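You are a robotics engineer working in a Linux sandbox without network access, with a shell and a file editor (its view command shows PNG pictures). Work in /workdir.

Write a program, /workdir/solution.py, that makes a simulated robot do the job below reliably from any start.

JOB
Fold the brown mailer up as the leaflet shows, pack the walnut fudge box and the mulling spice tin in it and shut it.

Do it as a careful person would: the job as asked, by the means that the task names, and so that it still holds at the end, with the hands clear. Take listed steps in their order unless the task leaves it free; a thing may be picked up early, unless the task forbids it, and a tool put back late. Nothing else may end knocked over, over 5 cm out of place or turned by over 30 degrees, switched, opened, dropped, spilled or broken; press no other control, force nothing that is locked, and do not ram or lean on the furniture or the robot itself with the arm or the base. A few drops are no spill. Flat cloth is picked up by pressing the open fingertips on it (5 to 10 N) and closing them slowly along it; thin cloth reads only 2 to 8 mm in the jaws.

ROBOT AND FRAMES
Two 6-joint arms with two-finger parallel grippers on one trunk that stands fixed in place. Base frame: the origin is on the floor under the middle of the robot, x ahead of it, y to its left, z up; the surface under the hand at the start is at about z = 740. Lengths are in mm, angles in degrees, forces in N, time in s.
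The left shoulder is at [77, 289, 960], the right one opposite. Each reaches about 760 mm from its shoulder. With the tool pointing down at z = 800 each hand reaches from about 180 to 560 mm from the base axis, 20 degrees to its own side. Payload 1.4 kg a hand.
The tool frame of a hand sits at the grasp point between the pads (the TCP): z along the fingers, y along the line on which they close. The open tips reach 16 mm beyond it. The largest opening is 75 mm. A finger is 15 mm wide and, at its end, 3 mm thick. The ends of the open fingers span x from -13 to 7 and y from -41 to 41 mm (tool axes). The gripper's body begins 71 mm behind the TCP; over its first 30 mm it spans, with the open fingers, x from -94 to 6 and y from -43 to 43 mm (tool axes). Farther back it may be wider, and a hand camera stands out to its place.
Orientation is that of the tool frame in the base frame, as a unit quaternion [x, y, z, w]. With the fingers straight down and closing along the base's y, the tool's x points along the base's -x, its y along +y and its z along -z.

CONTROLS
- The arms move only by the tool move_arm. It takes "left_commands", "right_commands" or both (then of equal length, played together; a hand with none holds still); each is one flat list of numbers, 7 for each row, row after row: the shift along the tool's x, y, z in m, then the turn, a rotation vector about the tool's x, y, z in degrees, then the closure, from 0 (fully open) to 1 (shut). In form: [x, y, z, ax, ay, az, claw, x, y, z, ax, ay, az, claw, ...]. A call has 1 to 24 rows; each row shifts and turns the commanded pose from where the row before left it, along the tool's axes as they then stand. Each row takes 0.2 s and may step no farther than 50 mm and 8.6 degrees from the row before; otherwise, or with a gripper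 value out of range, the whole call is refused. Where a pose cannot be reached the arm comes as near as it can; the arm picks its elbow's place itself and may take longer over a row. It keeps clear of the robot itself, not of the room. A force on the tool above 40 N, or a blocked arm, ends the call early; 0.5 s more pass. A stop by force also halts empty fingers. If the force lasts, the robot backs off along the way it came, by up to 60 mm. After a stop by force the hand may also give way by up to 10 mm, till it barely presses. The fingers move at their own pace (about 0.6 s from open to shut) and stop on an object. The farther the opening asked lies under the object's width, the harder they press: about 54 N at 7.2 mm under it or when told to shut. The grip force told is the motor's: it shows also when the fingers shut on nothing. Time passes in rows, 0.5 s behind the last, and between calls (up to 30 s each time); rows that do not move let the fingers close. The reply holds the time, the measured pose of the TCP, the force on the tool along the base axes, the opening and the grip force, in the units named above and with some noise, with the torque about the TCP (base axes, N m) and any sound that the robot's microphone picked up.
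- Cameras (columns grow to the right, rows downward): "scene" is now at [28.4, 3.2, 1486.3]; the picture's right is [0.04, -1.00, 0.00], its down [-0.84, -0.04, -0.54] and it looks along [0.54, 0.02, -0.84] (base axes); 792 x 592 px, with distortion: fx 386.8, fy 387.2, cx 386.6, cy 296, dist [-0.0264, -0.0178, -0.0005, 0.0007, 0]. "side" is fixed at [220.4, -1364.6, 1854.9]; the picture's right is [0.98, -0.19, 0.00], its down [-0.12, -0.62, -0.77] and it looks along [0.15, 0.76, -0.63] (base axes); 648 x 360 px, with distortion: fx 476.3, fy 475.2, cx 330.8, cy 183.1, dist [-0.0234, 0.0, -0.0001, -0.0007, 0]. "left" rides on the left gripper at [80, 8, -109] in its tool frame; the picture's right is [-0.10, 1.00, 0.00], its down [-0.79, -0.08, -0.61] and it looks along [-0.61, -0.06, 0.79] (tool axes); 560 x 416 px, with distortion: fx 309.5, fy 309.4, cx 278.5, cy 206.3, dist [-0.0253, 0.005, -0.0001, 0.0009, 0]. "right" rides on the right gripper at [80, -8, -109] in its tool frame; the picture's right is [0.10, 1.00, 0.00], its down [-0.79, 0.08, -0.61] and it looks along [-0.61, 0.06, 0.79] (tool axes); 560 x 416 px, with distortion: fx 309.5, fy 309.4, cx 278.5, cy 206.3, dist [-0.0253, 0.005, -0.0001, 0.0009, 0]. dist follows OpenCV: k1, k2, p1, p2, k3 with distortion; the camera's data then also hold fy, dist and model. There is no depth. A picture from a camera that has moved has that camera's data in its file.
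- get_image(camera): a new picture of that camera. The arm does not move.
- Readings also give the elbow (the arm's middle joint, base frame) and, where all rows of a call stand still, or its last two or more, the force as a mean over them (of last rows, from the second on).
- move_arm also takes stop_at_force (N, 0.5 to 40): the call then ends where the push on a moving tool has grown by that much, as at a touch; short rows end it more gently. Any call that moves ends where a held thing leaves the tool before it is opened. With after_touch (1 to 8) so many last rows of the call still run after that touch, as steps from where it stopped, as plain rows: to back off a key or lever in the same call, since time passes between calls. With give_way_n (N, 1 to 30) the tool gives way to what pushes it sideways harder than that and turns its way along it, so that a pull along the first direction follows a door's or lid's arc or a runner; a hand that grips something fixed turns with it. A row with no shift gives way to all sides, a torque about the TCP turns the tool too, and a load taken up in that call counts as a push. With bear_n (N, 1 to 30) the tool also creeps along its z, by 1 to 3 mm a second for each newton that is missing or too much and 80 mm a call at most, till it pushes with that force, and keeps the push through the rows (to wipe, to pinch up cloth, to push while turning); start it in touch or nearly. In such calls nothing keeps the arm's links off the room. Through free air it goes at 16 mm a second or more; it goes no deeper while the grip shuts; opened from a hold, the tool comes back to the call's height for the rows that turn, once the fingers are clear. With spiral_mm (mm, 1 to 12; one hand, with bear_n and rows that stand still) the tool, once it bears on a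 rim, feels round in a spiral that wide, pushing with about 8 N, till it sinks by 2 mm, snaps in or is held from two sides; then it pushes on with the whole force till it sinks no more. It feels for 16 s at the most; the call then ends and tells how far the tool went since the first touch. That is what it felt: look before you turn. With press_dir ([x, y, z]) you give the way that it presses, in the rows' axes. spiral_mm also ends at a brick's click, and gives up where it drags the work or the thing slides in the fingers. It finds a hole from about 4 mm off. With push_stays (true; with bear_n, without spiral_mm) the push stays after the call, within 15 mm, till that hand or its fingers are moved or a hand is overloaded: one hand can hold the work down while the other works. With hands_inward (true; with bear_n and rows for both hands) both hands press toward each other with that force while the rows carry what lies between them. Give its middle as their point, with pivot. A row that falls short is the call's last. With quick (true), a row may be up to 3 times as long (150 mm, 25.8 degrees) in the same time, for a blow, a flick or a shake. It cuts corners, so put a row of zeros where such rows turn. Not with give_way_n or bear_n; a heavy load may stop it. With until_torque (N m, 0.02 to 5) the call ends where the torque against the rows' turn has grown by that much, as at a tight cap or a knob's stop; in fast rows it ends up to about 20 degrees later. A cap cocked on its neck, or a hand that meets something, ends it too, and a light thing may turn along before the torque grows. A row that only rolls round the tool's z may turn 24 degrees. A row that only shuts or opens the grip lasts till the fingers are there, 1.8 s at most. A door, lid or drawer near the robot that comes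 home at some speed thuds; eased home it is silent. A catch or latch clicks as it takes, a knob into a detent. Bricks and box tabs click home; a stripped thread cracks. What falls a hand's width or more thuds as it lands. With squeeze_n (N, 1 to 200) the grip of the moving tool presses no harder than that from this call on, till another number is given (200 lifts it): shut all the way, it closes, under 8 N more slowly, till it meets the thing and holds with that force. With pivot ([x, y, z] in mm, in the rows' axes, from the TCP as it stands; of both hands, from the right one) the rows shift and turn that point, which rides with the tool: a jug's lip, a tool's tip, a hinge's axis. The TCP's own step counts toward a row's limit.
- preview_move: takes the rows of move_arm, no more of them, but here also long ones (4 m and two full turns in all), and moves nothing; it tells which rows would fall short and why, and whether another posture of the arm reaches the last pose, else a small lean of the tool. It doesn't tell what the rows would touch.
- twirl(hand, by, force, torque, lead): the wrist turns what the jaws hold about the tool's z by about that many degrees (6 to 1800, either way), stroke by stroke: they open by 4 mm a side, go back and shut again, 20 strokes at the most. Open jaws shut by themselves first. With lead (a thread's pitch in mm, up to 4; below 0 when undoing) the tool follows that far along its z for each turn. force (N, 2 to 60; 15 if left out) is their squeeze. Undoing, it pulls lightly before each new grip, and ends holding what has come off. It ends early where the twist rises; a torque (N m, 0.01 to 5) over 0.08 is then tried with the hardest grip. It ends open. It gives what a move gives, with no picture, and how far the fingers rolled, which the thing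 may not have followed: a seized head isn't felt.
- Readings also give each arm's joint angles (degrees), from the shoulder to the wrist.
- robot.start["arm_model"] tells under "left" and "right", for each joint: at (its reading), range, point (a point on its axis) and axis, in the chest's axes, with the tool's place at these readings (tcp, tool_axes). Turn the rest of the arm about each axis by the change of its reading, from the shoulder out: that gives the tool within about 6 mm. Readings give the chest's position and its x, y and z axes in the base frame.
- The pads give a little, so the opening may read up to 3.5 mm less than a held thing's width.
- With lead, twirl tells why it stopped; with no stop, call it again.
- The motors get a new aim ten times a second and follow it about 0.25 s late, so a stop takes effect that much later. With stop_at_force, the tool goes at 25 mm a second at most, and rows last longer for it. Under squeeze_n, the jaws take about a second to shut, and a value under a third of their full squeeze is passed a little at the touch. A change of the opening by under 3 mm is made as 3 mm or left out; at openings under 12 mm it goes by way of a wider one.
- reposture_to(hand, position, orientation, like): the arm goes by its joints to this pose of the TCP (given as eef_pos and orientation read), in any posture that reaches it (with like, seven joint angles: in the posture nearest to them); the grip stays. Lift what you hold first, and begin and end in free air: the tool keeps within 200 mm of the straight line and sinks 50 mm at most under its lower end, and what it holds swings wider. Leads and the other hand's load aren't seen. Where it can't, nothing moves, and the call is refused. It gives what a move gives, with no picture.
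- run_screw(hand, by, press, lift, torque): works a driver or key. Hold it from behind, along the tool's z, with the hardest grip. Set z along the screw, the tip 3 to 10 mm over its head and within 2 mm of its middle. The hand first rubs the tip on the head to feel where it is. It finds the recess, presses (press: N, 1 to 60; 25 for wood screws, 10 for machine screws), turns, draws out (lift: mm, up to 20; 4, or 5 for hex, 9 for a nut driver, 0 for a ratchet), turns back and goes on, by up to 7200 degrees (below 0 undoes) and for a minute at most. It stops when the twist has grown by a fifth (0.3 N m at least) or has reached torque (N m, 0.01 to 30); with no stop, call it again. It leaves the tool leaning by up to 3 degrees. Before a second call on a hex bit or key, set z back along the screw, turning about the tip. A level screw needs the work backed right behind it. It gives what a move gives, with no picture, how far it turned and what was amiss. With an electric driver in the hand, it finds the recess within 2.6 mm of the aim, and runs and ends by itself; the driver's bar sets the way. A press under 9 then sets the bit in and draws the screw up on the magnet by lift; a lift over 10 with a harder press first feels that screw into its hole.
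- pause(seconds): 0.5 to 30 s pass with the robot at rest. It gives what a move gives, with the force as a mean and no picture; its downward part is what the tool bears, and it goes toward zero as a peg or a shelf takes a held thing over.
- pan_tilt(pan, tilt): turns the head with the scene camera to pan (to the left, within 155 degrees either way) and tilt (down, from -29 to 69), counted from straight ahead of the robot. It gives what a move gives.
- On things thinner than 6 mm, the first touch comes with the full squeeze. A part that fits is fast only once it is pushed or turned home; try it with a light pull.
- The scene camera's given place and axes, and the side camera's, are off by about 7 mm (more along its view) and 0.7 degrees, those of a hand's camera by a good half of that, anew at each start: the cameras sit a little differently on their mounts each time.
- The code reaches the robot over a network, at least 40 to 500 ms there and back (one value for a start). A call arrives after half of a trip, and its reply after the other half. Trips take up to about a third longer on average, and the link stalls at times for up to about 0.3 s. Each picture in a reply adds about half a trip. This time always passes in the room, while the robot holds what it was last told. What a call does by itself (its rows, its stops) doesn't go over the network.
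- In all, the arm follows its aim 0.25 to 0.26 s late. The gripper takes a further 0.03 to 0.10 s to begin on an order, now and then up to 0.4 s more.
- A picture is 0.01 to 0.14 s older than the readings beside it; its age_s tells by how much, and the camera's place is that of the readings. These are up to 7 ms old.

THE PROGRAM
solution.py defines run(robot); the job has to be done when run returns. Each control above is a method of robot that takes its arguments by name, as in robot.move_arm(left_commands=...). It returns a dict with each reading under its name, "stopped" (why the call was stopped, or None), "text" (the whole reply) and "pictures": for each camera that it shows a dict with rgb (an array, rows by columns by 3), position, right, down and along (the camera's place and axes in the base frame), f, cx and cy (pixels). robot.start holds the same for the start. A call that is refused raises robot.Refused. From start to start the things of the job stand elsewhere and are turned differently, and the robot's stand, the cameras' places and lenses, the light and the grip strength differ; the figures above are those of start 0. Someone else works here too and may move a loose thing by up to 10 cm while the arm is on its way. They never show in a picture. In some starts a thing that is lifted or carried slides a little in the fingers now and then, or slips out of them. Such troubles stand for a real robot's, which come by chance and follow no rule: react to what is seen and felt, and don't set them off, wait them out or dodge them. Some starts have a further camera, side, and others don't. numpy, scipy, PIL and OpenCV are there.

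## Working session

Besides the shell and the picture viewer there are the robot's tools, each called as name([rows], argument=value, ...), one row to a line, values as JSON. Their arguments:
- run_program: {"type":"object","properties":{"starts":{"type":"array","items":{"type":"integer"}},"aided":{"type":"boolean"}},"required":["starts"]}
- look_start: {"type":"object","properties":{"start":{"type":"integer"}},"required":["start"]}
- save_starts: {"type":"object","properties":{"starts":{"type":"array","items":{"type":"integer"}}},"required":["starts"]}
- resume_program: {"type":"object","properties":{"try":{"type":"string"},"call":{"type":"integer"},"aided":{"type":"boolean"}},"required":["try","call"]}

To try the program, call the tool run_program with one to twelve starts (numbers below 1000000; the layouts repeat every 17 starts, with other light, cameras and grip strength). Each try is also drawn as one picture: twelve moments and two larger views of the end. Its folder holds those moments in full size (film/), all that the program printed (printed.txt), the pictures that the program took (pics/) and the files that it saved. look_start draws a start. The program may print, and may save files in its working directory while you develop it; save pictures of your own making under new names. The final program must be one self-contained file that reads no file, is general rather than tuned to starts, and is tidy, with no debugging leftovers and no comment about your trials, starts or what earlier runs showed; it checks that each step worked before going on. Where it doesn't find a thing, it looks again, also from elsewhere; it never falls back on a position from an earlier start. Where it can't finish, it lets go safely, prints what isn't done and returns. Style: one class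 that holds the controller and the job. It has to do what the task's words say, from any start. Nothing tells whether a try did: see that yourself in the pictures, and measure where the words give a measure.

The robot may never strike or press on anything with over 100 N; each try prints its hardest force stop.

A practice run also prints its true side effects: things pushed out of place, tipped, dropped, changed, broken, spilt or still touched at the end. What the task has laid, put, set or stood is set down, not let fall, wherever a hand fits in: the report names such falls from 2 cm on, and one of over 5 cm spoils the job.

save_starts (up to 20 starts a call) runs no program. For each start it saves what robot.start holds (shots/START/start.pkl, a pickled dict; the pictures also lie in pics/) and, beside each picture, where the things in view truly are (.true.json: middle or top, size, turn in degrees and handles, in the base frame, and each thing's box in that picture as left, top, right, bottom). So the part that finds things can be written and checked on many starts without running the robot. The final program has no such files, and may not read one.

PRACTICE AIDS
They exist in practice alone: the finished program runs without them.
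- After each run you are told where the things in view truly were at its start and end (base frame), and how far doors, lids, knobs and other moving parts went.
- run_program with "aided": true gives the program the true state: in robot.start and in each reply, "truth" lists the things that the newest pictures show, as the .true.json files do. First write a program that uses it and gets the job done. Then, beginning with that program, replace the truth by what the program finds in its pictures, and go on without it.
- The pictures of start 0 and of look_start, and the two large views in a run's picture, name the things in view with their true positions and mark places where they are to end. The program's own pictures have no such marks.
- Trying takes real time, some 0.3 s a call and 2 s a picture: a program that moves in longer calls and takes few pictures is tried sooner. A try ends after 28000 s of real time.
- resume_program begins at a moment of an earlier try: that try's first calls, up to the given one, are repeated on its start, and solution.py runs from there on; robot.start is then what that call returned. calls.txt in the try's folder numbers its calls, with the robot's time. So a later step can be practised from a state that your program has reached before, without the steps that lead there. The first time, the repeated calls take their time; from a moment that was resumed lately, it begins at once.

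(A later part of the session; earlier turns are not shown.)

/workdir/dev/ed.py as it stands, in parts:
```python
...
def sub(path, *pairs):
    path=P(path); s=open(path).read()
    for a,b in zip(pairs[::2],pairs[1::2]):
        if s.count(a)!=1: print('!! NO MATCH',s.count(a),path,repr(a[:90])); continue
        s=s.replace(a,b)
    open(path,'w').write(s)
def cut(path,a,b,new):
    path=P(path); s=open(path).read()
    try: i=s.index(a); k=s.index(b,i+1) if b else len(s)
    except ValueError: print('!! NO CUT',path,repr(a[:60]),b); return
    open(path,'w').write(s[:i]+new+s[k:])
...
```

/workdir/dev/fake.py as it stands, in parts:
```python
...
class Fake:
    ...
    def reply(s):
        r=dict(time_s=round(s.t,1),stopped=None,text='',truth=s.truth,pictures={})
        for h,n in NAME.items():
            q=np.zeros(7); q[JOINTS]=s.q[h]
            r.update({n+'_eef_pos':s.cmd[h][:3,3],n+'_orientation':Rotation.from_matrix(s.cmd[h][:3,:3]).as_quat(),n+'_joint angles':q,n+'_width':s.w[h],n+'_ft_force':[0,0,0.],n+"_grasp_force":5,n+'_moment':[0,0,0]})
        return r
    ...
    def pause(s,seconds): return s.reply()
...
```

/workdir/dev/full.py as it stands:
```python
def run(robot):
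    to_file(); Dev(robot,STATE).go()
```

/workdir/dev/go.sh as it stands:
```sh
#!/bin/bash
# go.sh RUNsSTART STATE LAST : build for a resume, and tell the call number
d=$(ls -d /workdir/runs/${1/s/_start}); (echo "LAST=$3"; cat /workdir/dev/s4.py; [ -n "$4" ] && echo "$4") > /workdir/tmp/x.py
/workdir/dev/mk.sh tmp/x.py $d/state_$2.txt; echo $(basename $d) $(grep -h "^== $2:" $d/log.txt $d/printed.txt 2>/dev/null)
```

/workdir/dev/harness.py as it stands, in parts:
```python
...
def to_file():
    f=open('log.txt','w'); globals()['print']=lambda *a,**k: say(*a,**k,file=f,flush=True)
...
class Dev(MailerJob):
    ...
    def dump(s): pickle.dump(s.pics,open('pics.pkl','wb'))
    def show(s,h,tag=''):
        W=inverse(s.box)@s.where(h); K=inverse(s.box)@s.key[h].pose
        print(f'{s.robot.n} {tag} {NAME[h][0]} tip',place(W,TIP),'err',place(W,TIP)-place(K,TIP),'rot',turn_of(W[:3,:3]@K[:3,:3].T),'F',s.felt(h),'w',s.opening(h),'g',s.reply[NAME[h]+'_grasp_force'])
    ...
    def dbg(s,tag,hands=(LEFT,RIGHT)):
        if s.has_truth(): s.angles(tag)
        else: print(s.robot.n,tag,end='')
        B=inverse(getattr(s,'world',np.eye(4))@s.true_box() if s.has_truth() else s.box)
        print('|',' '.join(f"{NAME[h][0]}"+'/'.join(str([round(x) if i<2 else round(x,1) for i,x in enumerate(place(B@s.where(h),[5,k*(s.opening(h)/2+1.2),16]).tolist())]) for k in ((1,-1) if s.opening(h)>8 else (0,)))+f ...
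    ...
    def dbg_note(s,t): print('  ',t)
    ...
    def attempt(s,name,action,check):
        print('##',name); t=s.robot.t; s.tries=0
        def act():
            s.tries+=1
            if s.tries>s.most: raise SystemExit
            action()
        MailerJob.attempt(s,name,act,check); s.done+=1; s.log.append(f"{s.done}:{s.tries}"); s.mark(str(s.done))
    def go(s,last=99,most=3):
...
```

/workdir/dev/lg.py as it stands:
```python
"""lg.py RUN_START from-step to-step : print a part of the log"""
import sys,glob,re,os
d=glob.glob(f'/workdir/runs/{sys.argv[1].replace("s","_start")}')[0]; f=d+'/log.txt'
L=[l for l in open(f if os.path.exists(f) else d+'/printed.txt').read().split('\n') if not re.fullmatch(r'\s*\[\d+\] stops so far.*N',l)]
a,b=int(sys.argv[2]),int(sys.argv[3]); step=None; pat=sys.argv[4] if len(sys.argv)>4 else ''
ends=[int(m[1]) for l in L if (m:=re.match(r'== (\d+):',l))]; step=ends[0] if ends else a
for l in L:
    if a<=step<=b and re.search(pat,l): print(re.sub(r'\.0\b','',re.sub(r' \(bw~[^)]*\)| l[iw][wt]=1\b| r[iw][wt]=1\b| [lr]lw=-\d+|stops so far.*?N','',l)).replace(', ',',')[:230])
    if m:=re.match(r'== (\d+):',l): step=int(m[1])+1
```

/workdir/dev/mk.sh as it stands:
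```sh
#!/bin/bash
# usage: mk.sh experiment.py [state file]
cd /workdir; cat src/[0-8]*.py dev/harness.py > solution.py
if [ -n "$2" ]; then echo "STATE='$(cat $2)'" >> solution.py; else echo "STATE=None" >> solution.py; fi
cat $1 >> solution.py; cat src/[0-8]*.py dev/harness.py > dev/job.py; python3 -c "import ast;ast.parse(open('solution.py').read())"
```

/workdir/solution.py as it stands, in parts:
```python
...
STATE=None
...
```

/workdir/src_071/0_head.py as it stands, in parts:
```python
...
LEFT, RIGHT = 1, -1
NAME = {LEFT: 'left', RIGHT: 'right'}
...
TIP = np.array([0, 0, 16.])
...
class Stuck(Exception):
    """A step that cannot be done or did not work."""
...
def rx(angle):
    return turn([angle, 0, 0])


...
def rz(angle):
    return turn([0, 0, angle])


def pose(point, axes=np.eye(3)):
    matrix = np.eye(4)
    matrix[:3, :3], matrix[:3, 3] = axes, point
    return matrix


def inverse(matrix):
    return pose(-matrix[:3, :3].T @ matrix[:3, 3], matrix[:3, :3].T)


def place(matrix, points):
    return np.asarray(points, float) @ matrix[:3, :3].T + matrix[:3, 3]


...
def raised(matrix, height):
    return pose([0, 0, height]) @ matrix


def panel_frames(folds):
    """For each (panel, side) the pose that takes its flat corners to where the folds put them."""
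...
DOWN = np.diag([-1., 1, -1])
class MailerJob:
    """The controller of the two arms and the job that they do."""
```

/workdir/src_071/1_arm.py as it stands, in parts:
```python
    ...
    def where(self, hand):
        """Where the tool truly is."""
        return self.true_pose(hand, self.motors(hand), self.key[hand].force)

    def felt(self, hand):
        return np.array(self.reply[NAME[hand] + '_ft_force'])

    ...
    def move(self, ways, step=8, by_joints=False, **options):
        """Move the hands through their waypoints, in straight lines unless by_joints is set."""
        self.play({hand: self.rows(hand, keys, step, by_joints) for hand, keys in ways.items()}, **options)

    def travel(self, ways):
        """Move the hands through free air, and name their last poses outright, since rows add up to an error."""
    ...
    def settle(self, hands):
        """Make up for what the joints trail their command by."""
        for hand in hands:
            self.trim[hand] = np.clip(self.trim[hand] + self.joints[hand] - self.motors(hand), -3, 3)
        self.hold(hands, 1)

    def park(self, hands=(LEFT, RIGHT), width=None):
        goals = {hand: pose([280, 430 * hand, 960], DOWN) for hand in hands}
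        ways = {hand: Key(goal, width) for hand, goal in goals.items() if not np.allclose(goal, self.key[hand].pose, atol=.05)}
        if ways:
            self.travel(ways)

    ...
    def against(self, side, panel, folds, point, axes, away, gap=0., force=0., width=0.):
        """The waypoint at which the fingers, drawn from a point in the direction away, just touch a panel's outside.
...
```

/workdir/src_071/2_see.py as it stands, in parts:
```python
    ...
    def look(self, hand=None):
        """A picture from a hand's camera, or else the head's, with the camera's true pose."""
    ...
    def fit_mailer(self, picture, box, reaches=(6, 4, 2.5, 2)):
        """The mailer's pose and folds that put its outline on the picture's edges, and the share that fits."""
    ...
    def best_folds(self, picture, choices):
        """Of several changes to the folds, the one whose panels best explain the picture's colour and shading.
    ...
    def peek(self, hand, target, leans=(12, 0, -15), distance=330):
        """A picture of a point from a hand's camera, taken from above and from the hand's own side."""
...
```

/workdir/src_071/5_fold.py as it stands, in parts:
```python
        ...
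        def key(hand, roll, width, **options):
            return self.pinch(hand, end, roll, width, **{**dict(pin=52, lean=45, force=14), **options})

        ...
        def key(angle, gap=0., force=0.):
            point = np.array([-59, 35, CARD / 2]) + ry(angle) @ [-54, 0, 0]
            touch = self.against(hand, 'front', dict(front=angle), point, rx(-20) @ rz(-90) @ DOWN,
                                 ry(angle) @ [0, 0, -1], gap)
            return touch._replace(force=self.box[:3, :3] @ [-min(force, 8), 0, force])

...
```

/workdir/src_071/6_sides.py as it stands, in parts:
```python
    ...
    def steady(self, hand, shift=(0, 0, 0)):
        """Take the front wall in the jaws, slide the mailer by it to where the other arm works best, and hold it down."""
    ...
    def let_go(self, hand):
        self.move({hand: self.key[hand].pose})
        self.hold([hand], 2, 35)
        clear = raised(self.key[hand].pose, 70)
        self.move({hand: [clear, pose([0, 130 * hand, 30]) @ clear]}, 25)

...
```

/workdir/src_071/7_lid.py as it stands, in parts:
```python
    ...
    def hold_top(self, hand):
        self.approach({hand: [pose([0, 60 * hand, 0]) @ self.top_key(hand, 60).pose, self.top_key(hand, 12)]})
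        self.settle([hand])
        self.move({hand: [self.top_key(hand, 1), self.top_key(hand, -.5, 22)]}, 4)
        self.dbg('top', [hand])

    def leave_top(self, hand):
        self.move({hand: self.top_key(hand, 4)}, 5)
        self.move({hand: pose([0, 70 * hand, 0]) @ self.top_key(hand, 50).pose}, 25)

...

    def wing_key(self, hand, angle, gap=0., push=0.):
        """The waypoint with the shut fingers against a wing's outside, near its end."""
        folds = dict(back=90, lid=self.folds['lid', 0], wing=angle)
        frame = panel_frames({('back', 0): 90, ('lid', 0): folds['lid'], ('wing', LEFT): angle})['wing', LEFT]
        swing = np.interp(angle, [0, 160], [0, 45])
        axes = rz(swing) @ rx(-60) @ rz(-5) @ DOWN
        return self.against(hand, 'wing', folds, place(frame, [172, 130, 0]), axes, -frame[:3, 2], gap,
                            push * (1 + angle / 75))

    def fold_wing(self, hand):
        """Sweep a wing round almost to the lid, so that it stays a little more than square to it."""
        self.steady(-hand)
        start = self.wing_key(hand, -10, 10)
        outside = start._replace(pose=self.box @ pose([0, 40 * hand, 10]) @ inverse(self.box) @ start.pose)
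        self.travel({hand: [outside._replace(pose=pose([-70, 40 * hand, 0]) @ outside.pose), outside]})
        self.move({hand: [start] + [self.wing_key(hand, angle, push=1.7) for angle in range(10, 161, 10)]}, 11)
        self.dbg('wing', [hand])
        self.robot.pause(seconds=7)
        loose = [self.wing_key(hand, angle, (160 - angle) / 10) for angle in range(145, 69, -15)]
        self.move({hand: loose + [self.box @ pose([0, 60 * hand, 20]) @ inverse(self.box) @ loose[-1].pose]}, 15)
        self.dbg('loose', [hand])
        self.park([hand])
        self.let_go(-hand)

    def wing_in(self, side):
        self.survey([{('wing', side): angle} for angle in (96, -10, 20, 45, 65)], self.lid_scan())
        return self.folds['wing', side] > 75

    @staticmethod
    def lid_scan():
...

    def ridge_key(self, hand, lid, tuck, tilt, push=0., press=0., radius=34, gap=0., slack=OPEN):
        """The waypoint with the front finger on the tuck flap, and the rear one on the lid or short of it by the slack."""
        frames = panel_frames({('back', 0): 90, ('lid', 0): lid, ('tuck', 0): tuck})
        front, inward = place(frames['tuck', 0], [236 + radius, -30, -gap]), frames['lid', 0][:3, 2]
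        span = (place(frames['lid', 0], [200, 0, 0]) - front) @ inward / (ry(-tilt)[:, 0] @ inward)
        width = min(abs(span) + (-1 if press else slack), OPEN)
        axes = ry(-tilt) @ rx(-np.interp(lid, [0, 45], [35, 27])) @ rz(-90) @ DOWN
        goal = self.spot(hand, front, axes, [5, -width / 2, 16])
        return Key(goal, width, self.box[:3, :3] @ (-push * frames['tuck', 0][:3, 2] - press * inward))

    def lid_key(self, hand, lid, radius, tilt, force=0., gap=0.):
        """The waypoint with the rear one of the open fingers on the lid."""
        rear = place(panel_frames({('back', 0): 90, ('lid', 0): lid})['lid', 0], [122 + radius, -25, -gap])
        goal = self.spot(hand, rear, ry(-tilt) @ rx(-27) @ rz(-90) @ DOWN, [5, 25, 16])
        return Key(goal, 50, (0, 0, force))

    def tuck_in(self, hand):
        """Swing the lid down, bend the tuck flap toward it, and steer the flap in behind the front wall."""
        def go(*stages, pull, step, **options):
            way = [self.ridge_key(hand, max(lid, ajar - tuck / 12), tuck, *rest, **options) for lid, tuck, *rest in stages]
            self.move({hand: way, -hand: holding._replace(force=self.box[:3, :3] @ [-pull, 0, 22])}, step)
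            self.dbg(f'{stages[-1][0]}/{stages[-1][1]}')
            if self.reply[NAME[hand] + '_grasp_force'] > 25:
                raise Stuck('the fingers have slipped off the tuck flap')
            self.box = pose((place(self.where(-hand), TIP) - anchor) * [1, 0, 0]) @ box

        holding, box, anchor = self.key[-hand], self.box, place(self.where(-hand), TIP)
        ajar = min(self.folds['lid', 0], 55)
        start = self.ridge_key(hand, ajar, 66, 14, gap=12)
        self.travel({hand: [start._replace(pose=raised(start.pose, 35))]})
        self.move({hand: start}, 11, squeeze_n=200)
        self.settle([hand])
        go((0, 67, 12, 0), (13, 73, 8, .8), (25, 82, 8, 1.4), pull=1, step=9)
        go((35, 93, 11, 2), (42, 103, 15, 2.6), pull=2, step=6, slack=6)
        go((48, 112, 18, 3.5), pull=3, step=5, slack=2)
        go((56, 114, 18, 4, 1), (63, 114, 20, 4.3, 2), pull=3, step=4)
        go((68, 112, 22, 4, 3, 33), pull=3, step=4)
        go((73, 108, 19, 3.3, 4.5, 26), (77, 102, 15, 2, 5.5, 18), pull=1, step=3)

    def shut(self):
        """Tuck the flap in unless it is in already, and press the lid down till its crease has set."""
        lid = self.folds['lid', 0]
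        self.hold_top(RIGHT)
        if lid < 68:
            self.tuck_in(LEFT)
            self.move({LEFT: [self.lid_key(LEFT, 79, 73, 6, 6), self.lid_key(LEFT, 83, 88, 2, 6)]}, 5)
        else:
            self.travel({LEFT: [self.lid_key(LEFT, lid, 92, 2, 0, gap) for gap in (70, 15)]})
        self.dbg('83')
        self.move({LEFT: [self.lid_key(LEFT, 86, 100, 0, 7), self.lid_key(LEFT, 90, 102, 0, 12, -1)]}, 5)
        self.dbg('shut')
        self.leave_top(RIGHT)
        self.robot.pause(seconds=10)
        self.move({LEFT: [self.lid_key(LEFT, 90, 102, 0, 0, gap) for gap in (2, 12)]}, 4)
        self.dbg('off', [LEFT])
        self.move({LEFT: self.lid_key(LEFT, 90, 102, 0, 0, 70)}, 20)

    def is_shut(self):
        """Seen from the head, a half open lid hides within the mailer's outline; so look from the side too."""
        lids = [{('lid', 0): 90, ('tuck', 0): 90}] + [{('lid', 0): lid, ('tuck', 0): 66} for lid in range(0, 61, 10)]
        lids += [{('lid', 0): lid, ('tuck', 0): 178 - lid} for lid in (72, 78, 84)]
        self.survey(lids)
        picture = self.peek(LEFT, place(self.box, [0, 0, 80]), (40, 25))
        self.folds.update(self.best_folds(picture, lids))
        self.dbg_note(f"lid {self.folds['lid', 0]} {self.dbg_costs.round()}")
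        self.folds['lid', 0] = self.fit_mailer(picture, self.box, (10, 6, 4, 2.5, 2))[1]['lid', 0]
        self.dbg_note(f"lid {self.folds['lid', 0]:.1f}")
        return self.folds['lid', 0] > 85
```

```bash
cd /workdir; for s in 17 18 19 20 21 23 24 25; do echo "-- $s: $(grep -o '^[0-9]* [a-z]* .*\|^== [0-9]*' runs/071_start$s/log.txt | grep -o '^== [0-9]*\|[lr]lw=[-0-9]*' | tr '\n' ' ' | sed 's/== /#/g; s/\(#[0-9]* \)*\(#[0-9]* \)/\2/g' | cut -c1-330)"; done; grep -h "wing box\| wing [lr]" runs/071_start*/log.txt | cut -c1-120; python3 dev/lg.py 071s19 17 17 | cut -c1-125 | sed -n 3,11p
```

```text
-- 17: #4 llw=-22 rlw=-21 llw=-10 rlw=-10 #14 llw=164 llw=98 #15 rlw=58 llw=95 rlw=32 rlw=124 rlw=73 #16 rlw=73 
-- 18: #4 llw=-19 rlw=-24 llw=-7 rlw=-11 #14 llw=165 llw=98 #15 rlw=162 rlw=97 #17 
-- 19: #4 rlw=-12 llw=-22 rlw=-26 llw=-9 rlw=-16 rlw=-12 #14 llw=163 llw=97 #15 rlw=163 rlw=97 #17 
-- 20: #4 rlw=-3 llw=-22 rlw=-21 llw=-9 rlw=-9 #14 llw=170 llw=101 #15 rlw=163 rlw=97 #17 
-- 21: #4 llw=-5 rlw=-8 llw=-20 rlw=-26 llw=-9 rlw=-12 #14 llw=162 llw=96 #15 rlw=161 rlw=96 #17 
-- 23: #4 rlw=-10 llw=-19 rlw=-22 llw=-8 rlw=-14 rlw=-12 #14 llw=165 llw=98 #15 rlw=162 rlw=96 #17 
-- 24: #4 rlw=-13 llw=-22 rlw=-25 llw=-8 rlw=-14 #14 llw=164 llw=97 #15 rlw=162 rlw=96 #17 
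-- 25: #4 llw=-3 rlw=-6 llw=-17 rlw=-24 llw=-6 rlw=-11 #14 llw=164 llw=97 #15 rlw=161 rlw=97 #17 
471 wing box[397, 3, 1, 0] llw=164 lid=-5 | l[48,42,118.7] F[-2,1,1] w0 g42
494 wing box[403, 14, 7, 0] lid=12 rlw=58 | r[50,-82,117.4] F[1,-11,1] w0 g42
516 wing box[393, 5, 0, 0] lid=-12 rlw=124 | r[29,-48,111.7] F[-2,-1,0] w0 g41
461 wing box[396, -11, -1, 0] llw=165 lid=-5 | l[50,46,120.9] F[-1,1,0] w0 g42
485 wing box[397, -9, -1, 0] rlw=162 | r[49,-44,120.4] F[-4,-1,1] w0 g42
461 wing box[398, -5, -1, 0] llw=163 lid=-5 | l[46,45,120.2] F[-3,1,0] w0 g42
485 wing rlw=163 | r[45,-43,120.5] F[-3,-1,0] w0 g16
480 wing box[397, -7, 1, 0] llw=170 lid=-5 | l[51,41,119.2] F[-1,0,2] w0 g46
504 wing rlw=163 | r[46,-46,118.9] F[-2,-1,0] w0 g0
463 wing box[398, -6, 0, 0] llw=162 lid=-5 | l[45,41,119.3] F[-4,2,1] w0 g46
487 wing rlw=161 | r[44,-48,120.9] F[-2,-1,1] w0 g0
478 wing box[392, -5, 0, 0] llw=165 lid=-5 | l[47,42,120.6] F[-3,1,0] w0 g42
501 wing rlw=162 | r[44,-44,119.8] F[-3,0,1] w0 g22
461 wing box[398, -10, 0, 0] llw=164 lid=-5 | l[47,44,120.9] F[-2,1,-1] w0 g46
485 wing box[400, -9, 0, 0] lid=-5 rlw=162 | r[44,-44,119.6] F[-2,0,-2] w0 g0
473 wing box[391, -10, -1, 0] llw=164 lid=-5 | l[47,44,118.8] F[-3,1,1] w0 g41
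497 wing lid=-5 rlw=161 | r[46,-43,118.5] F[-2,-1,1] w0 g17
506 25/82 bw=91 lid=20 tf=93 | l[59,-30,171.6]/[-16,-30,159.8] F[4,-2,2] w73 g0 r[-8,-92,66.1]/[-8,-101,59.9] F[-1,-4,21] w8 
507 42/103 lid=32 tf=113 | l[13,-30,137]/[-32,-30,123.8] F[1,-1,3] w45 g0 r[-8,-93,66.1]/[-8,-102,59.7] F[-3,-3,21] w8 g6
508 48/112 lid=35 tf=125 | l[11,-31,129.5]/[-28,-31,114.8] F[1,-1,1] w40 g4 r[-8,-93,66.2]/[-8,-101,59.9] F[-4,-3,19] w8 g5
509 63/114 lid=46 tf=132 | l[10,-31,108.5]/[-32,-32,90.5] F[-1,0,4] w43 g1 r[-8,-93,66.1]/[-8,-101,59.9] F[-3,-3,20] w8 g5
510 68/112 lid=52 tf=130 | l[8,-31,101.4]/[-35,-32,80.8] F[0,0,4] w46 g3 r[-8,-93,66.1]/[-8,-101,59.9] F[-3,-3,20] w8 g4
  [511] stopped in row 4 (left hand): the held thing left the tool
512 77/102 box[401,-3,0,0] lid=64 tf=134 | l[0,-33,91.2]/[-40,-32,77.2] F[4,0,5] w40 g7 r[-8,-92,65.9]/[-9,-101,59.4] F[0,0,2
513 83 lid=82 tf=96 | l[-20,-26,75.7]/[-74,-25,72] F[2,-2,2] w51 g1 r[-8,-92,65.9]/[-8,-101,59.5] F[0,0,21] w8 g6
514 shut lid=91 tf=88 | l[-38,-20,63]/[-91,-20,61.8] F[1,1,10] w51 g0 r[-8,-92,65.9]/[-8,-100,59.5] F[0,0,22] w8 g6
```

```bash
cd /workdir; cat > dev/x3.py <<'EOF'
def run(robot):
    to_file(); j=Dev(robot,STATE); hand=RIGHT; self=j
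    self.steady(-hand)
    start = self.wing_key(hand, -10, 10)
    outside = start._replace(pose=self.box @ pose([0, 40 * hand, 10]) @ inverse(self.box) @ start.pose)
    self.travel({hand: [outside._replace(pose=pose([-70, 40 * hand, 0]) @ outside.pose), outside]})
    j.dbg('outside'); j.look()
    keys=[start] + [self.wing_key(hand, angle, push=1.7) for angle in range(10, 161, 10)]
    for i in range(0,17,2):
        self.move({hand: keys[max(0,i-1):i+1]}, 11); j.dbg(f'{i*10}',[hand]); j.show(hand)
        if i in (6,12): j.look(); j.look(hand)
    j.dump()
EOF
dev/mk.sh dev/x3.py runs/071_start17/state_15.txt; for s in 20:3 23:13 25:4; do python3 dev/lg.py 071s${s%:*} ${s#*:} ${s#*:} | cut -c1-170 | head -16; done
```

```text
## clear the way
   thing left [495. 284.] clear 0.92 off[2.6 2.5 0.7] z750 tilt0
   thing right [ 497. -339.] clear 0.77 off[-0.8 -2.1 -0.3] z749 tilt0
   drift left [1.4,-2.6,2.3,0.2,0.1,-0] left 0.7
   thing left [533. 254.] clear 0.02 off[ 62.  -51.5  13. ] z750 tilt0
clear the way: the walnut fudge box is not where it was
   thing left [577. 322.] clear 0.92 off[2.7 3.6 1.4] z750 tilt0
   thing right [ 497. -339.] clear 0.78 off[-0.8 -2.1 -0.3] z749 tilt0
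   thing left [578. 322.] clear 0.93 off[2.8 4.6 2.7] z750 tilt0
   thing right [ 497. -339.] clear 0.77 off[-0.8 -2.1 -0.3] z749 tilt0
   thing left [577. 325.] clear 0.98 off[-0.3  4.1 -1.8] z750 tilt0
   thing right [ 497. -338.] clear 0.94 off[-1.8 -2.2 -1.8] z749 tilt0
   thing left [361. 383.] clear 0.92 off[-6.   2.1 -2.2] z750 tilt0
   thing right [ 356. -379.] clear 0.90 off[ 2.  -3.   1.4] z749 tilt0
== 3: call 155 t=282.7 cpu=20
## pack the mulling spice tin
   thing right [ 357. -382.] clear 0.89 off[ 0. -2.  0.] z749 tilt0
   thing right [ 360. -385.] clear 0.92 off[-3.   1.   1.4] z749 tilt0
  [393] stopped in row 7 (right hand): the held thing left the tool
pack the mulling spice tin: the mulling spice tin is not in the jaws
404 true  survey 0.89 off[ 2.4 -0.3 -0.4]
   thing right [356.4  42.7] clear 0.09 off[-128.8 -373.4  -58.7] z749 tilt0
   thing right [ 370. -350.] clear 0.83 off[-0.7 -1.9  0.3] z749 tilt0
   thing right [ 373. -350.] clear 0.66 off[-3.5 -0.8 -4. ] z749 tilt0
422 set  | r[-13,-7,28.6]/[37,-7,42.2] F[-1,0,0] w50 g9
428 true  survey 0.86 off[ 2.4 -0.4 -0.5]
   thing right [412.4   2.6] clear 0.60 off[-1.7 -2.6  5.8] z772 tilt0
== 13: call 430 t=728.5 cpu=41
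## lay the blank square
135 true  survey 0.81 off[-0.1  0.   1. ]
141 slid box[362,20,8,0] | l[59,152,-0.2] F[-2,3,2] w0 g40 r[-69,-153,1] F[0,0,-1] w0 g0
142 led box[358,8,6,0] | l[62,151,0.3] F[-1,4,4] w0 g40 r[-71,-151,1] F[0,-2,4] w0 g0
147 true  survey 0.93 off[1.1 1.1 0.9]
148 true  survey 0.93 off[1.  1.1 0.9]
153 slid box[372,0,2,0] | l[-69,157,0.8] F[-3,2,0] w0 g41 r[65,-151,0.9] F[5,1,6] w0 g0
154 led box[372,-3,1,0] | l[-67,156,0.4] F[-3,4,3] w0 g41 r[61,-150,0.6] F[6,1,5] w0 g0
   drift left [1.2,1.3,-5.9,0,0,0] left 0.8
   drift right [0,-0.3,-3.7,0,0.1,-0] left 1.1
159 true  survey 0.93 off[0.4 2.3 1.1]
== 4: call 160 t=245.6 cpu=21
```

resume_program(try="071_start17", call=482, aided=true)

```text
start 17: the program ran to its end; ended at 969 s after 25 calls; force stops 0; side effects: gift box front is still touched; gift box right dust is still touched; picture: runs/072_start17/film.png
truly, at the start (base frame, mm): brown mailer middle [371.0, -37.0, 741.0], turned -75.0 degrees; walnut fudge box middle [422.0, 274.0, 750.0], turned -93.0 degrees; brown mailer inside top [375.0, -36.0, 743.0], turned -75.0 degrees; mulling spice tin middle [411.0, -343.0, 749.0], turned -93.0 degrees; brown mailer left outer wall middle [338.0, 89.0, 741.0], turned to -0.0 degrees (shut 90.0, open 0.0); brown mailer left wall top middle [329.0, 123.0, 741.0], turned to 0.0 degrees (shut 90.0, open 0.0); brown mailer right front ear middle [315.0, -177.0, 741.0], turned to -0.0 degrees (shut 90.0, open 0.0); brown mailer right outer wall middle [404.0, -163.0, 741.0], turned to -0.0 degrees (shut 90.0, open 0.0); brown mailer left inner wall middle [320.0, 156.0, 741.0], turned to 0.0 degrees (shut 90.0, open 0.0); brown mailer right wall top middle [413.0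, -196.0, 741.0], turned to 0.0 degrees (shut 90.0, open 0.0); brown mailer left front ear middle [254.0, 58.0, 741.0], turned to -0.0 degrees (shut 90.0, open 0.0); brown mailer right inner wall middle [422.0, -229.0, 741.0], turned to 0.0 degrees (shut 90.0, open 0.0); brown mailer left back ear middle [426.0, 103.0, 741.0], turned to 0.0 degrees (shut 90.0, open 0.0); brown mailer front wall middle [284.0, -60.0, 741.0], turned to 0.0 degrees (shut 90.0, open 0.0); brown mailer right back ear middle [488.0, -131.0, 741.0], turned to 0.0 degrees (shut 90.0, open 0.0); brown mailer back wall middle [458.0, -14.0, 741.0], turned to -0.0 degrees (shut 90.0, open 0.0)
truly, at the end (base frame, mm): brown mailer middle [403.0, 13.0, 742.0], turned -84.0 degrees; walnut fudge box middle [412.0, 14.0, 753.0], turned -87.0 degrees; brown mailer inside top [407.0, 13.0, 743.0], turned -84.0 degrees; mulling spice tin middle [412.0, 11.0, 772.0], turned -86.0 degrees; brown mailer right lid wing middle [437.0, -85.0, 856.0], turned to 53.9 degrees (shut 90.0, open 0.0); brown mailer left front ear middle [361.0, 104.0, 772.0], turned to 89.5 degrees (shut 90.0, open 0.0); brown mailer front wall middle [344.0, 7.0, 773.0], turned to 90.2 degrees (shut 90.0, open 0.0); brown mailer left inner wall middle [394.0, 104.0, 773.0], turned to 87.5 degrees (shut 90.0, open 0.0); brown mailer left wall top middle [393.0, 108.0, 805.0], turned to 91.8 degrees (shut 90.0, open 0.0); brown mailer left outer wall middle [393.0, 111.0, 773.0], turned to 89.6 degrees (shut 90.0, open 0.0); brown mailer right wall top middle [412.0, -82.0, 805.0], turned to 92.8 degrees (shut 90.0, open 0.0); brown mailer lid middle [445.0, 17.0, 860.0], turned to 13.5 degrees (shut 90.0, open 0.0); brown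 mailer right back ear middle [444.0, -79.0, 772.0], turned to 89.5 degrees (shut 90.0, open 0.0); brown mailer left back ear middle [425.0, 111.0, 771.0], turned to 89.5 degrees (shut 90.0, open 0.0); brown mailer left lid wing middle [414.0, 99.0, 855.0], turned to 97.5 degrees (shut 90.0, open 0.0); brown mailer right inner wall middle [411.0, -78.0, 774.0], turned to 86.5 degrees (shut 90.0, open 0.0)
truly, parts that move: brown mailer left outer wall turns from 90 (shut) to 0 (open) degrees: -0 at the start, -1.1 to 90.4 on the way, 89.6 at the end; brown mailer left wall top turns from 90 (shut) to 0 (open) degrees: 0 at the start, 0 to 98.7 on the way, 91.8 at the end; brown mailer right front ear turns from 90 (shut) to 0 (open) degrees: -0 at the start, -9.5 to 157.6 on the way, 89.5 at the end; brown mailer right outer wall turns from 90 (shut) to 0 (open) degrees: -0 at the start, -0.3 to 90.5 on the way, 89.6 at the end; brown mailer left inner wall turns from 90 (shut) to 0 (open) degrees: 0 at the start, 0 to 100 on the way, 87.5 at the end; brown mailer right wall top turns from 90 (shut) to 0 (open) degrees: 0 at the start, 0 to 94.1 on the way, 92.8 at the end; brown mailer left front ear turns from 90 (shut) to 0 (open) degrees: -0 at the start, -15.3 to 159.4 on the way, 89.5 at the end; brown mailer right inner wall turns from 90 (shut) to 0 (open) degrees: 0 at the start, 0 to 111.9 on the way, 86.5 at the end
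```

```bash
cd /workdir; grep -v "drift" runs/072_start17/log.txt | cut -c1-150; ls runs/072_start17/pics
```

```text
   steady w=2.8 share 0.84 shift [ 0.3  0.1 -0. ] off[ 1.9 -0.3 -1.2]
493 outside box[398, 3, 1, 0] bw=89 fw=89 lbe=90 lfe=90 liw=88 llw=98 low=90 lwt=92 rbe=90 rlw=-9 rwt=93 | l[-57,48,40.6] F[0,-1,8] w3 g33 r[79,-169,1
495 0 riw=86 row=90 | r[80,-129,113.4] F[5,-1,-1] w1 g0
495  r tip [  85.3 -126.6  113.7] err [-0.4 -0.6 -0.8] rot [-0.  -0.2  0.2] F [ 5. -1. -1.] w 0.7 g 0.1
496 20 rlw=10 | r[48,-129,114.5] F[3,0,0] w1 g0
496  r tip [  50.5 -128.6  114.9] err [-0.6  1.3  0.4] rot [ 0.3 -0.1  0.6] F [ 3.   0.  -0.5] w 0.7 g 0.1
497 40 box[396, 3, 0, 1] rlw=16 | r[37,-124,115.4] F[6,-1,-1] w1 g0
497  r tip [  38.4 -124.2  115.9] err [1.8 0.1 1.4] rot [ 0.6 -0.9  0.5] F [ 5.6 -1.  -0.6] w 0.7 g 0.0
498 60 rlw=26 | r[32,-112,116.0] F[5,-1,0] w1 g0
498  r tip [  30.6 -114.1  116.5] err [ 5.7 -0.2  2. ] rot [ 0.1 -1.7 -0.2] F [ 5.3 -1.  -0.4] w 0.7 g 0.1
501 80 box[394, 2, -1, 3] | r[33,-98,118.0] F[5,-4,1] w1 g0
501  r tip [  30.3 -101.2  118.6] err [12.8 -1.6  4.1] rot [-0.2 -3.1 -0.9] F [ 5.4 -3.6  1.3] w 0.7 g 0.1
502 100 rlw=23 | r[37,-85,118.5] F[7,-5,-1] w1 g0
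502  r tip [ 33.9 -88.8 119.2] err [17.9 -5.3  4.7] rot [-1.4 -4.3 -2.3] F [ 6.6 -5.4 -1.1] w 1.0 g 0.0
503 120 box[395, 5, 0, 2] lid=18 rlw=32 | r[42,-77,118.1] F[4,-8,2] w1 g1
503  r tip [ 41.7 -77.4 118.9] err [21.3 -9.5  4.4] rot [-1.9 -4.8 -3.2] F [ 4.5 -8.3  1.6] w 1.0 g 1.3
506 140 box[399, 9, 3, 1] lid=15 rlw=44 | r[48,-76,118.3] F[5,-11,0] w0 g41
506  r tip [ 55.  -70.7 119.2] err [ 26.  -14.7   4.7] rot [-3.  -4.9 -5.3] F [  4.6 -10.9   0.3] w 0.0 g 41.3
507 160 box[403, 13, 6, 0] rlw=54 | r[52,-79,117.2] F[0,-9,1] w0 g42
507  r tip [ 66.3 -66.5 118. ] err [ 25.1 -18.8   3.5] rot [-2.8 -3.6 -6.2] F [ 0.4 -8.9  1.3] w 0.0 g 42.0
538_scene.json
538_scene.png
544_scene.json
544_scene.png
547_scene.json
547_scene.png
552_scene.json
552_scene.png
553_right.json
553_right.png
557_scene.json
557_scene.png
558_right.json
558_right.png
```

```bash
cd /workdir; python3 - <<'EOF'
import cv2,numpy as np
d='runs/072_start17/pics/'
a=[cv2.resize(cv2.imread(d+f)[220:400,300:540],None,fx=2.1,fy=2.1,interpolation=cv2.INTER_CUBIC) for f in('547_scene.png','552_scene.png')]
b=cv2.imread(d+'553_right.png')
o=np.zeros((378+416,1008,3),np.uint8); o[:378]=np.hstack(a); o[378:,:560]=b[:416,:560]; cv2.imwrite('tmp/a.png',o)
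EOF
```

```text
(no output)
```

View /workdir/tmp/a.png

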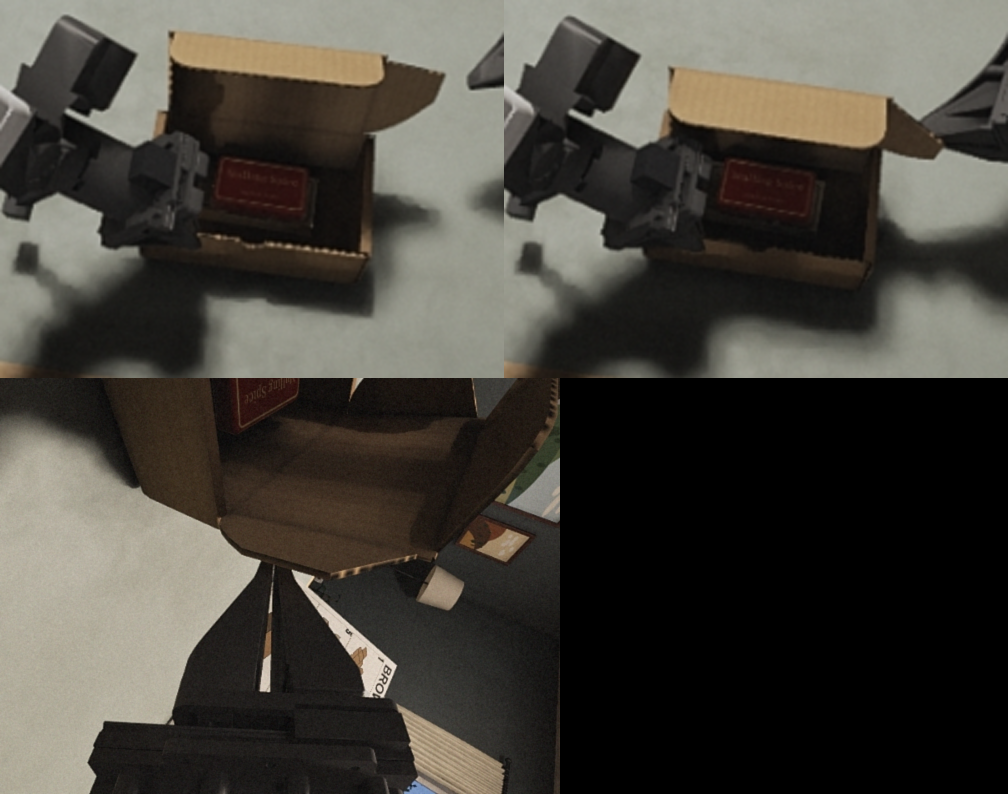

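```bash
cd /workdir/dev; cat > /tmp/e.py <<'EOF'
from ed import *
cut('7','    def wing_key(self','    def wing_in(self','''    def wing_key(self, hand, angle, gap=0., push=0.):
        """The waypoint with the shut fingers against a wing's outside, low down and near its end.

        The lid gives way to the push: forward at first, and backward at the end."""
        lid = self.folds['lid', 0]
        folds = dict(back=90, lid=np.interp(angle, [0, 25, 55, 95, 160], [lid, lid + 7, lid + 7, lid / 2, -7]), wing=angle)
        frame = panel_frames({('back', 0): 90, ('lid', 0): folds['lid'], ('wing', LEFT): angle})['wing', LEFT]
        axes = rz(np.interp(angle, [0, 160], [0, 45])) @ rx(-60) @ rz(-5) @ DOWN
        return self.against(hand, 'wing', folds, place(frame, [163, 126, 0]), axes, -frame[:3, 2], gap,
                            push * (1 + angle / 100))

    def fold_wing(self, hand):
        """Sweep a wing round almost to the lid, so that it stays a little more than square to it."""
        self.steady(-hand)
        start = self.wing_key(hand, -12, 11)
        outside = start._replace(pose=self.box @ pose([0, 40 * hand, 10]) @ inverse(self.box) @ start.pose)
        self.travel({hand: [outside._replace(pose=pose([-70, 40 * hand, 0]) @ outside.pose), outside]})
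        self.move({hand: [start] + [self.wing_key(hand, angle, push=2.1) for angle in range(10, 161, 10)]}, 11)
        self.dbg(f'wing {self.trail(hand):.0f}', [hand])
        if self.trail(hand) > 16:
            raise Stuck('the fingers have jammed on the wing')
        self.robot.pause(seconds=7)
        loose = [self.wing_key(hand, angle, (160 - angle) / 10) for angle in range(145, 69, -15)]
        self.move({hand: loose + [self.box @ pose([0, 60 * hand, 20]) @ inverse(self.box) @ loose[-1].pose]}, 15)
        self.dbg('loose', [hand])
        self.park([hand])
        self.let_go(-hand)

''')
sub('1','''    def felt(self, hand):''','''    def trail(self, hand):
        """How far the fingertips are from where they were sent."""
        return np.linalg.norm(place(self.where(hand), TIP) - place(self.key[hand].pose, TIP))

    def felt(self, hand):''')
cut('7','    def tuck_in(self, hand):','    def is_shut(self):','''    def tuck_in(self, hand):
        """Bend the tuck flap toward the lid, take their ridge between the fingers, and steer it in behind the front wall."""
        def go(*stages, pull, step, **options):
            way = [self.ridge_key(hand, max(lid, ajar - tuck / 12), tuck, *rest, **options) for lid, tuck, *rest in stages]
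            self.move({hand: way, -hand: holding._replace(force=self.box[:3, :3] @ [-pull, 0, 22])}, step)
            self.dbg(f'{stages[-1][0]}/{stages[-1][1]} {self.trail(hand):.0f}')
            if self.reply[NAME[hand] + '_grasp_force'] > 25:
                raise Stuck('the fingers have slipped off the tuck flap')
            if self.trail(hand) > 24:
                self.folds.update({('wing', side): 70 for side in NAME})
                raise Stuck('the wings do not go in')
            self.box = pose((place(self.where(-hand), TIP) - anchor) * [1, 0, 0]) @ box

        holding, box, anchor = self.key[-hand], self.box, place(self.where(-hand), TIP)
        ajar = min(self.folds['lid', 0], 55)
        start = self.ridge_key(hand, ajar, 66, 14, gap=12)
        self.travel({hand: [start._replace(pose=raised(start.pose, 35))]})
        self.move({hand: start}, 11, squeeze_n=200)
        self.settle([hand])
        go((0, 67, 12), (9, 78, 8, 1.2), (18, 92, 6, 2.2), (25, 106, 6, 3), pull=1, step=8)
        go((29, 111, 6, 3.3), pull=2, step=4, slack=4)
        go((38, 113, 11, 3.3, 1.5), (48, 113, 16, 3.5, 2), pull=2, step=5)
        go((56, 114, 18, 3.7, 2.5), (63, 114, 20, 4, 3), pull=2, step=4)
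        go((68, 112, 22, 3.8, 3.8), pull=2, step=4)
        go((73, 108, 19, 3, 5, 26), (77, 102, 15, 2, 6, 18), pull=1, step=3)

    def shut(self):
        """Tuck the flap in unless it is in already, and press the lid down till its crease has set."""
        for hand in NAME:
            if self.folds['wing', hand] < 75:
                self.attempt(f'fold the {NAME[hand]} wing', partial(self.fold_wing, hand), partial(self.wing_in, hand))
        lid = self.folds['lid', 0]
        self.hold_top(RIGHT)
        if lid < 68:
            self.tuck_in(LEFT)
            self.move({LEFT: [self.lid_key(LEFT, 79, 73, 6, 6), self.lid_key(LEFT, 83, 88, 2, 6)]}, 5)
        else:
            self.travel({LEFT: [self.lid_key(LEFT, lid, 92, 2, 0, gap) for gap in (70, 15)]})
        self.dbg('83')
        self.move({LEFT: [self.lid_key(LEFT, 86, 100, 0, 7), self.lid_key(LEFT, 90, 102, 0, 12, -1)]}, 5)
        self.dbg('shut')
        if self.trail(LEFT) > 20:
            raise Stuck('the lid does not go down')
        self.leave_top(RIGHT)
        self.robot.pause(seconds=10)
        self.move({LEFT: [self.lid_key(LEFT, 90, 102, 0, 0, gap) for gap in (2, 12)]}, 4)
        self.dbg('off', [LEFT])
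        self.move({LEFT: self.lid_key(LEFT, 90, 102, 0, 0, 70)}, 20)

''')
sub('7',"radius=34, gap","radius=32, gap")
cut('7',"        self.folds['lid', 0] = self.fit_mailer(picture","        return self.folds['lid', 0] > 85","")
sub('7',"""        picture = self.peek(LEFT, place(self.box, [0, 0, 80]), (40, 25))
        self.folds.update(self.best_folds(picture, lids))
        self.dbg_note(f"lid {self.folds['lid', 0]} {self.dbg_costs.round()}")""","""        self.folds.update(self.best_folds(self.peek(LEFT, place(self.box, [0, 0, 80]), (40, 25)), lids))
        self.dbg_note(f"lid {self.folds['lid', 0]} {((self.dbg_costs - self.dbg_costs[0]) / 1000).round(1)[[1, -3, -2, -1]]}")""")
sub('dev/harness.py',"""        print('##',name); t=s.robot.t; s.tries=0
""","""        print('##',name)
        if getattr(s,'dbg_in',0): return MailerJob.attempt(s,name,action,check)
        s.tries=0; s.dbg_in=1
""","MailerJob.attempt(s,name,act,check); s.done+=1;","MailerJob.attempt(s,name,act,check); s.dbg_in=0; s.done+=1;")
EOF
PYTHONPATH=. python3 /tmp/e.py; cd ..; dev/mk.sh dev/full.py; cd dev; timeout 300 python3 dry.py 4 | cut -c330-; cd ..; dev/go.sh 071s17 15 17; cat src/3_cal.py
```

```text
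survey 0.94  wingL=96 | survey 0.89  wingR=96 | survey 0.95  lid=90 tuck=90 | LOG 1:1 2:1 3:1 4:1 5:1 6:1 7:1 8:1 9:1 10:1 11:1 12:1 13:1 14:1 15:1 16:1 17:1 t 702.2 | LOG  done 17 t 702.2 | sim | 702
071_start17 == 15: call 482 t=934.6 cpu=41
    # ---------------------------------------------------------------- calibration

    def viewpoints(self, hand, count):
        """Well spread postures from which the hand's camera sees the blank, in a short order."""
        random, found = np.random.default_rng(1), []
        while len(found) < 6 * count:
            axes = turn([*random.normal(0, 23, 2), 0]) @ rz(random.uniform(-150, 90) * hand) @ DOWN
            sight = axes @ self.mount[hand][:3, 2]
            target = place(self.box, [random.uniform(-20, 130), random.uniform(-40, 100) * hand, 0])
            camera = target - sight * random.uniform(200, 300)
            goal = pose(camera - axes @ self.mount[hand][:3, 3], axes)
            if sight[2] > -.65 or goal[2, 3] < TABLE + 85:
                continue
            q, room = self.motors_for(hand, goal)
            ahead = np.r_[self.chain(hand, q)[1][3:, 0], camera[0], goal[0, 3]]
            if room > 9 and q[2] > 42 and 225 < ahead.min() and ahead.max() < self.box[0, 3] + 260:
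                found.append((q, goal))
        chosen = [min(found, key=lambda view: view[1][2, 2])]
        while len(chosen) < count:
            chosen.append(max(found, key=lambda view: min(np.linalg.norm(view[0] - q) for q, _ in chosen)))
        order = [chosen.pop(0)]
        while chosen:
            order.append(chosen.pop(int(np.argmin([np.abs(q - order[-1][0]).max() for q, _ in chosen]))))
        return [q for q, _ in order]

    def see_fingertips(self, hand, pictures):
        """The pixels of the open fingers' ends, which stand dark against all that was seen."""
        light = gaussian_filter(np.max([picture['rgb'].mean(2) for picture in pictures], 0), .5)
        camera, found = self.mount[hand] @ twist(self.error[hand][11:17]), []
        for side in (1, -1):
            point = np.array([5.5, side * (OPEN / 2 + 1.3), 15.5])
            column, row = self.project(pictures[0], point, camera).astype(int) - [20, 25]
            window = cv2.resize(light[row:row + 45, column:column + 40], None, fx=4, fy=4)
            rows, columns = np.nonzero(window < (np.percentile(window, 2) + np.percentile(window, 70)) / 2)
            if len(rows) and rows.min() > 8:
                top = rows < rows.min() + 5
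                found.append((point, (np.array([columns[top].mean(), rows.min()]) - 1.5) / 4 + [column, row]))
        return found

    def fit_arm(self, hand, sights, tips=(), touches=()):
        """Fit the arm's errors to its sights of the blank and its fingertips, and to its touches."""
        sags = [self.sag(hand, sight['q']) for sight in sights]

        def misses(x):
            error = TYPICAL + x * SPREAD
            base, mount, out = self.base(hand, error), self.mount[hand] @ twist(error[11:17]), [x]
            for sight, sag in zip(sights, sags):
                seen = sight['box'] @ pose(sight['camera'][:3, 3] * (1 + error[17]), sight['camera'][:3, :3])
                camera = base @ self.chain(hand, sight['q'] + error[:6] + sag)[0] @ mount
                out.append(sight['weight'] @ twist_of(inverse(seen) @ camera))
            for point, pixel in tips:
                out.append((self.project(sights[0]['picture'], point, mount) - pixel) / .6)
            for q, height in touches:
                out.append([(place(base @ self.chain(hand, q + error[:6])[0], TIP)[2] - height) / .3])
            return np.concatenate(out)

        fit = least_squares(misses, (self.error[hand] - TYPICAL) / SPREAD, loss='cauchy' if touches else 'soft_l1',
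                            f_scale=2.5, max_nfev=8)
        self.error[hand] = TYPICAL + fit.x * SPREAD
        self.key[hand] = self.key[hand]._replace(pose=self.true_pose(hand, self.joints[hand]))
        return np.percentile(np.abs(fit.fun), 80)

    def calibrate(self, hand):
        """Learn where the hand and its camera truly are, with the flat blank as the gauge."""
        sights, touches, lags = [], [], []
        for q in self.viewpoints(hand, 12):
            self.travel({hand: [Key(self.true_pose(hand, q), OPEN)] * 2})
            picture = self.look(hand)
            lags.append((self.command[hand], self.reading(hand)))
            camera, weight, count = self.sight_blank(picture)
            if count > 50:
                sights.append(dict(q=self.motors(hand), box=self.box, camera=camera, weight=weight, picture=picture))
                self.fit_arm(hand, sights)
        if len(sights) < 6:
            raise Stuck(f'the {NAME[hand]} camera does not see the blank')
        slip = least_squares(lambda x: np.ravel([twist_of(inverse(read) @ twist(x) @ aim) * np.repeat([1, 3], 3)
                                                 for aim, read in lags]), np.zeros(6)).x
        self.command[hand] = twist(slip) @ self.command[hand]
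        tips = self.see_fingertips(hand, [sight['picture'] for sight in sights])
        self.fit_arm(hand, sights, tips)
        points = (0, 130), (20, 20), (-80, 50), (90, 70), (0, 195), (-25, 60), (170, 100), (-90, 115)
        goals = [pose(place(self.box, [u, v * hand, CARD + TIP[2]]), rz(-20 * hand) @ DOWN) for u, v in points]
        for goal in [goal for goal in goals if goal[0, 3] > 230 and self.reaches(hand, [raised(goal, 30), goal], 4)][:3]:
            self.travel({hand: [Key(raised(goal, 30), 0), raised(goal, 8)]})
            self.move({hand: [goal, Key(raised(goal, -1), force=(0, 0, 10))]}, 3)
            q = self.motors(hand)
            if self.felt(hand)[2] > 5:
                touches.append((q + self.sag(hand, q, self.felt(hand)), TABLE + CARD))
            self.move({hand: [goal, raised(goal, 30)]}, 15)
        self.miss[hand] = self.fit_arm(hand, sights, tips, touches)
        self.dbg_note(f'cal {NAME[hand]} sights {len(sights)} tips {len(tips)} touches {len(touches)} miss {self.miss[hand]:.1f} {self.error[hand][:11]}')

    def calibrated(self, hand):
        """Whether the arm's errors explain what it saw and felt, with the blank lying still all the while."""
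        before = self.box
        self.survey()
        if self.miss[hand] < 2.5 and apart(before, self.box) < 4:
            self.home = pose([*np.mean([error[6:8] for error in self.error.values()], 0) / 2, 0]) @ on_table(400, 0)
            return True
        self.error[hand], self.miss[hand] = TYPICAL.copy(), np.inf
        self.key[hand] = self.key[hand]._replace(pose=self.true_pose(hand, self.joints[hand]))
        return False
```

resume_program(try="071_start17", call=482, aided=true)

```text
start 17: the program ran to its end; ended at 1058 s after 56 calls; force stops 0; side effects: none; picture: runs/073_start17/film.png
truly, at the start (base frame, mm): brown mailer middle [371.0, -37.0, 741.0], turned -75.0 degrees; walnut fudge box middle [422.0, 274.0, 750.0], turned -93.0 degrees; brown mailer inside top [375.0, -36.0, 743.0], turned -75.0 degrees; mulling spice tin middle [411.0, -343.0, 749.0], turned -93.0 degrees; brown mailer left outer wall middle [338.0, 89.0, 741.0], turned to -0.0 degrees (shut 90.0, open 0.0); brown mailer left wall top middle [329.0, 123.0, 741.0], turned to 0.0 degrees (shut 90.0, open 0.0); brown mailer right front ear middle [315.0, -177.0, 741.0], turned to -0.0 degrees (shut 90.0, open 0.0); brown mailer right outer wall middle [404.0, -163.0, 741.0], turned to -0.0 degrees (shut 90.0, open 0.0); brown mailer left inner wall middle [320.0, 156.0, 741.0], turned to 0.0 degrees (shut 90.0, open 0.0); brown mailer right wall top middle [413.0, -196.0, 741.0], turned to 0.0 degrees (shut 90.0, open 0.0); brown mailer left front ear middle [254.0, 58.0, 741.0], turned to -0.0 degrees (shut 90.0, open 0.0); brown mailer right inner wall middle [422.0, -229.0, 741.0], turned to 0.0 degrees (shut 90.0, open 0.0); brown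 mailer left back ear middle [426.0, 103.0, 741.0], turned to 0.0 degrees (shut 90.0, open 0.0); brown mailer front wall middle [284.0, -60.0, 741.0], turned to 0.0 degrees (shut 90.0, open 0.0); brown mailer right back ear middle [488.0, -131.0, 741.0], turned to 0.0 degrees (shut 90.0, open 0.0); brown mailer back wall middle [458.0, -14.0, 741.0], turned to -0.0 degrees (shut 90.0, open 0.0)
truly, at the end (base frame, mm): brown mailer middle [399.0, 5.0, 741.0], turned -89.0 degrees; walnut fudge box middle [408.0, 6.0, 753.0], turned -91.0 degrees; mulling spice tin middle [408.0, 3.0, 772.0], turned -91.0 degrees; brown mailer right wall top middle [401.0, -90.0, 804.0], turned to 92.7 degrees (shut 90.0, open 0.0); brown mailer left wall top middle [397.0, 101.0, 804.0], turned to 91.7 degrees (shut 90.0, open 0.0); brown mailer right outer wall middle [401.0, -93.0, 773.0], turned to 89.6 degrees (shut 90.0, open 0.0); brown mailer left outer wall middle [397.0, 104.0, 773.0], turned to 89.6 degrees (shut 90.0, open 0.0); brown mailer right inner wall middle [401.0, -86.0, 773.0], turned to 86.6 degrees (shut 90.0, open 0.0); brown mailer right lid wing middle [401.0, -78.0, 779.0], turned to 98.7 degrees (shut 90.0, open 0.0); brown mailer left inner wall middle [397.0, 97.0, 773.0], turned to 87.6 degrees (shut 90.0, open 0.0); brown mailer left lid wing middle [398.0, 89.0, 779.0], turned to 97.4 degrees (shut 90.0, open 0.0); teal t-shirt middle [606.0, -629.0, 774.0], its own corners (two of the hem, then the upper outer ends) [[606.0, -698.0, 742.0], [607.0, -641.0, 741.0], [700.0, -601.0, 741.0], [525.0, -688.0, 745.0]], the middle of its top edge [612.0, -538.0, 741.0], 21% lying open
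truly, parts that move: brown mailer left outer wall turns from 90 (shut) to 0 (open) degrees: -0 at the start, -0 to 89.6 on the way, 89.6 at the end; brown mailer left wall top turns from 90 (shut) to 0 (open) degrees: 0 at the start, 0 to 91.8 on the way, 91.7 at the end; brown mailer right front ear turns from 90 (shut) to 0 (open) degrees: -0 at the start, -0 to -0 on the way, -0 at the end; brown mailer right outer wall turns from 90 (shut) to 0 (open) degrees: -0 at the start, -0 to 90.4 on the way, 89.6 at the end; brown mailer left inner wall turns from 90 (shut) to 0 (open) degrees: 0 at the start, 0 to 87.6 on the way, 87.6 at the end; brown mailer right wall top turns from 90 (shut) to 0 (open) degrees: 0 at the start, 0 to 93.1 on the way, 92.7 at the end; brown mailer left front ear turns from 90 (shut) to 0 (open) degrees: -0 at the start, -0 to -0 on the way, -0 at the end; brown mailer right inner wall turns from 90 (shut) to 0 (open) degrees: 0 at the start, 0 to 86.6 on the way, 86.6 at the end
LOG  done 17 t 1058.3
```

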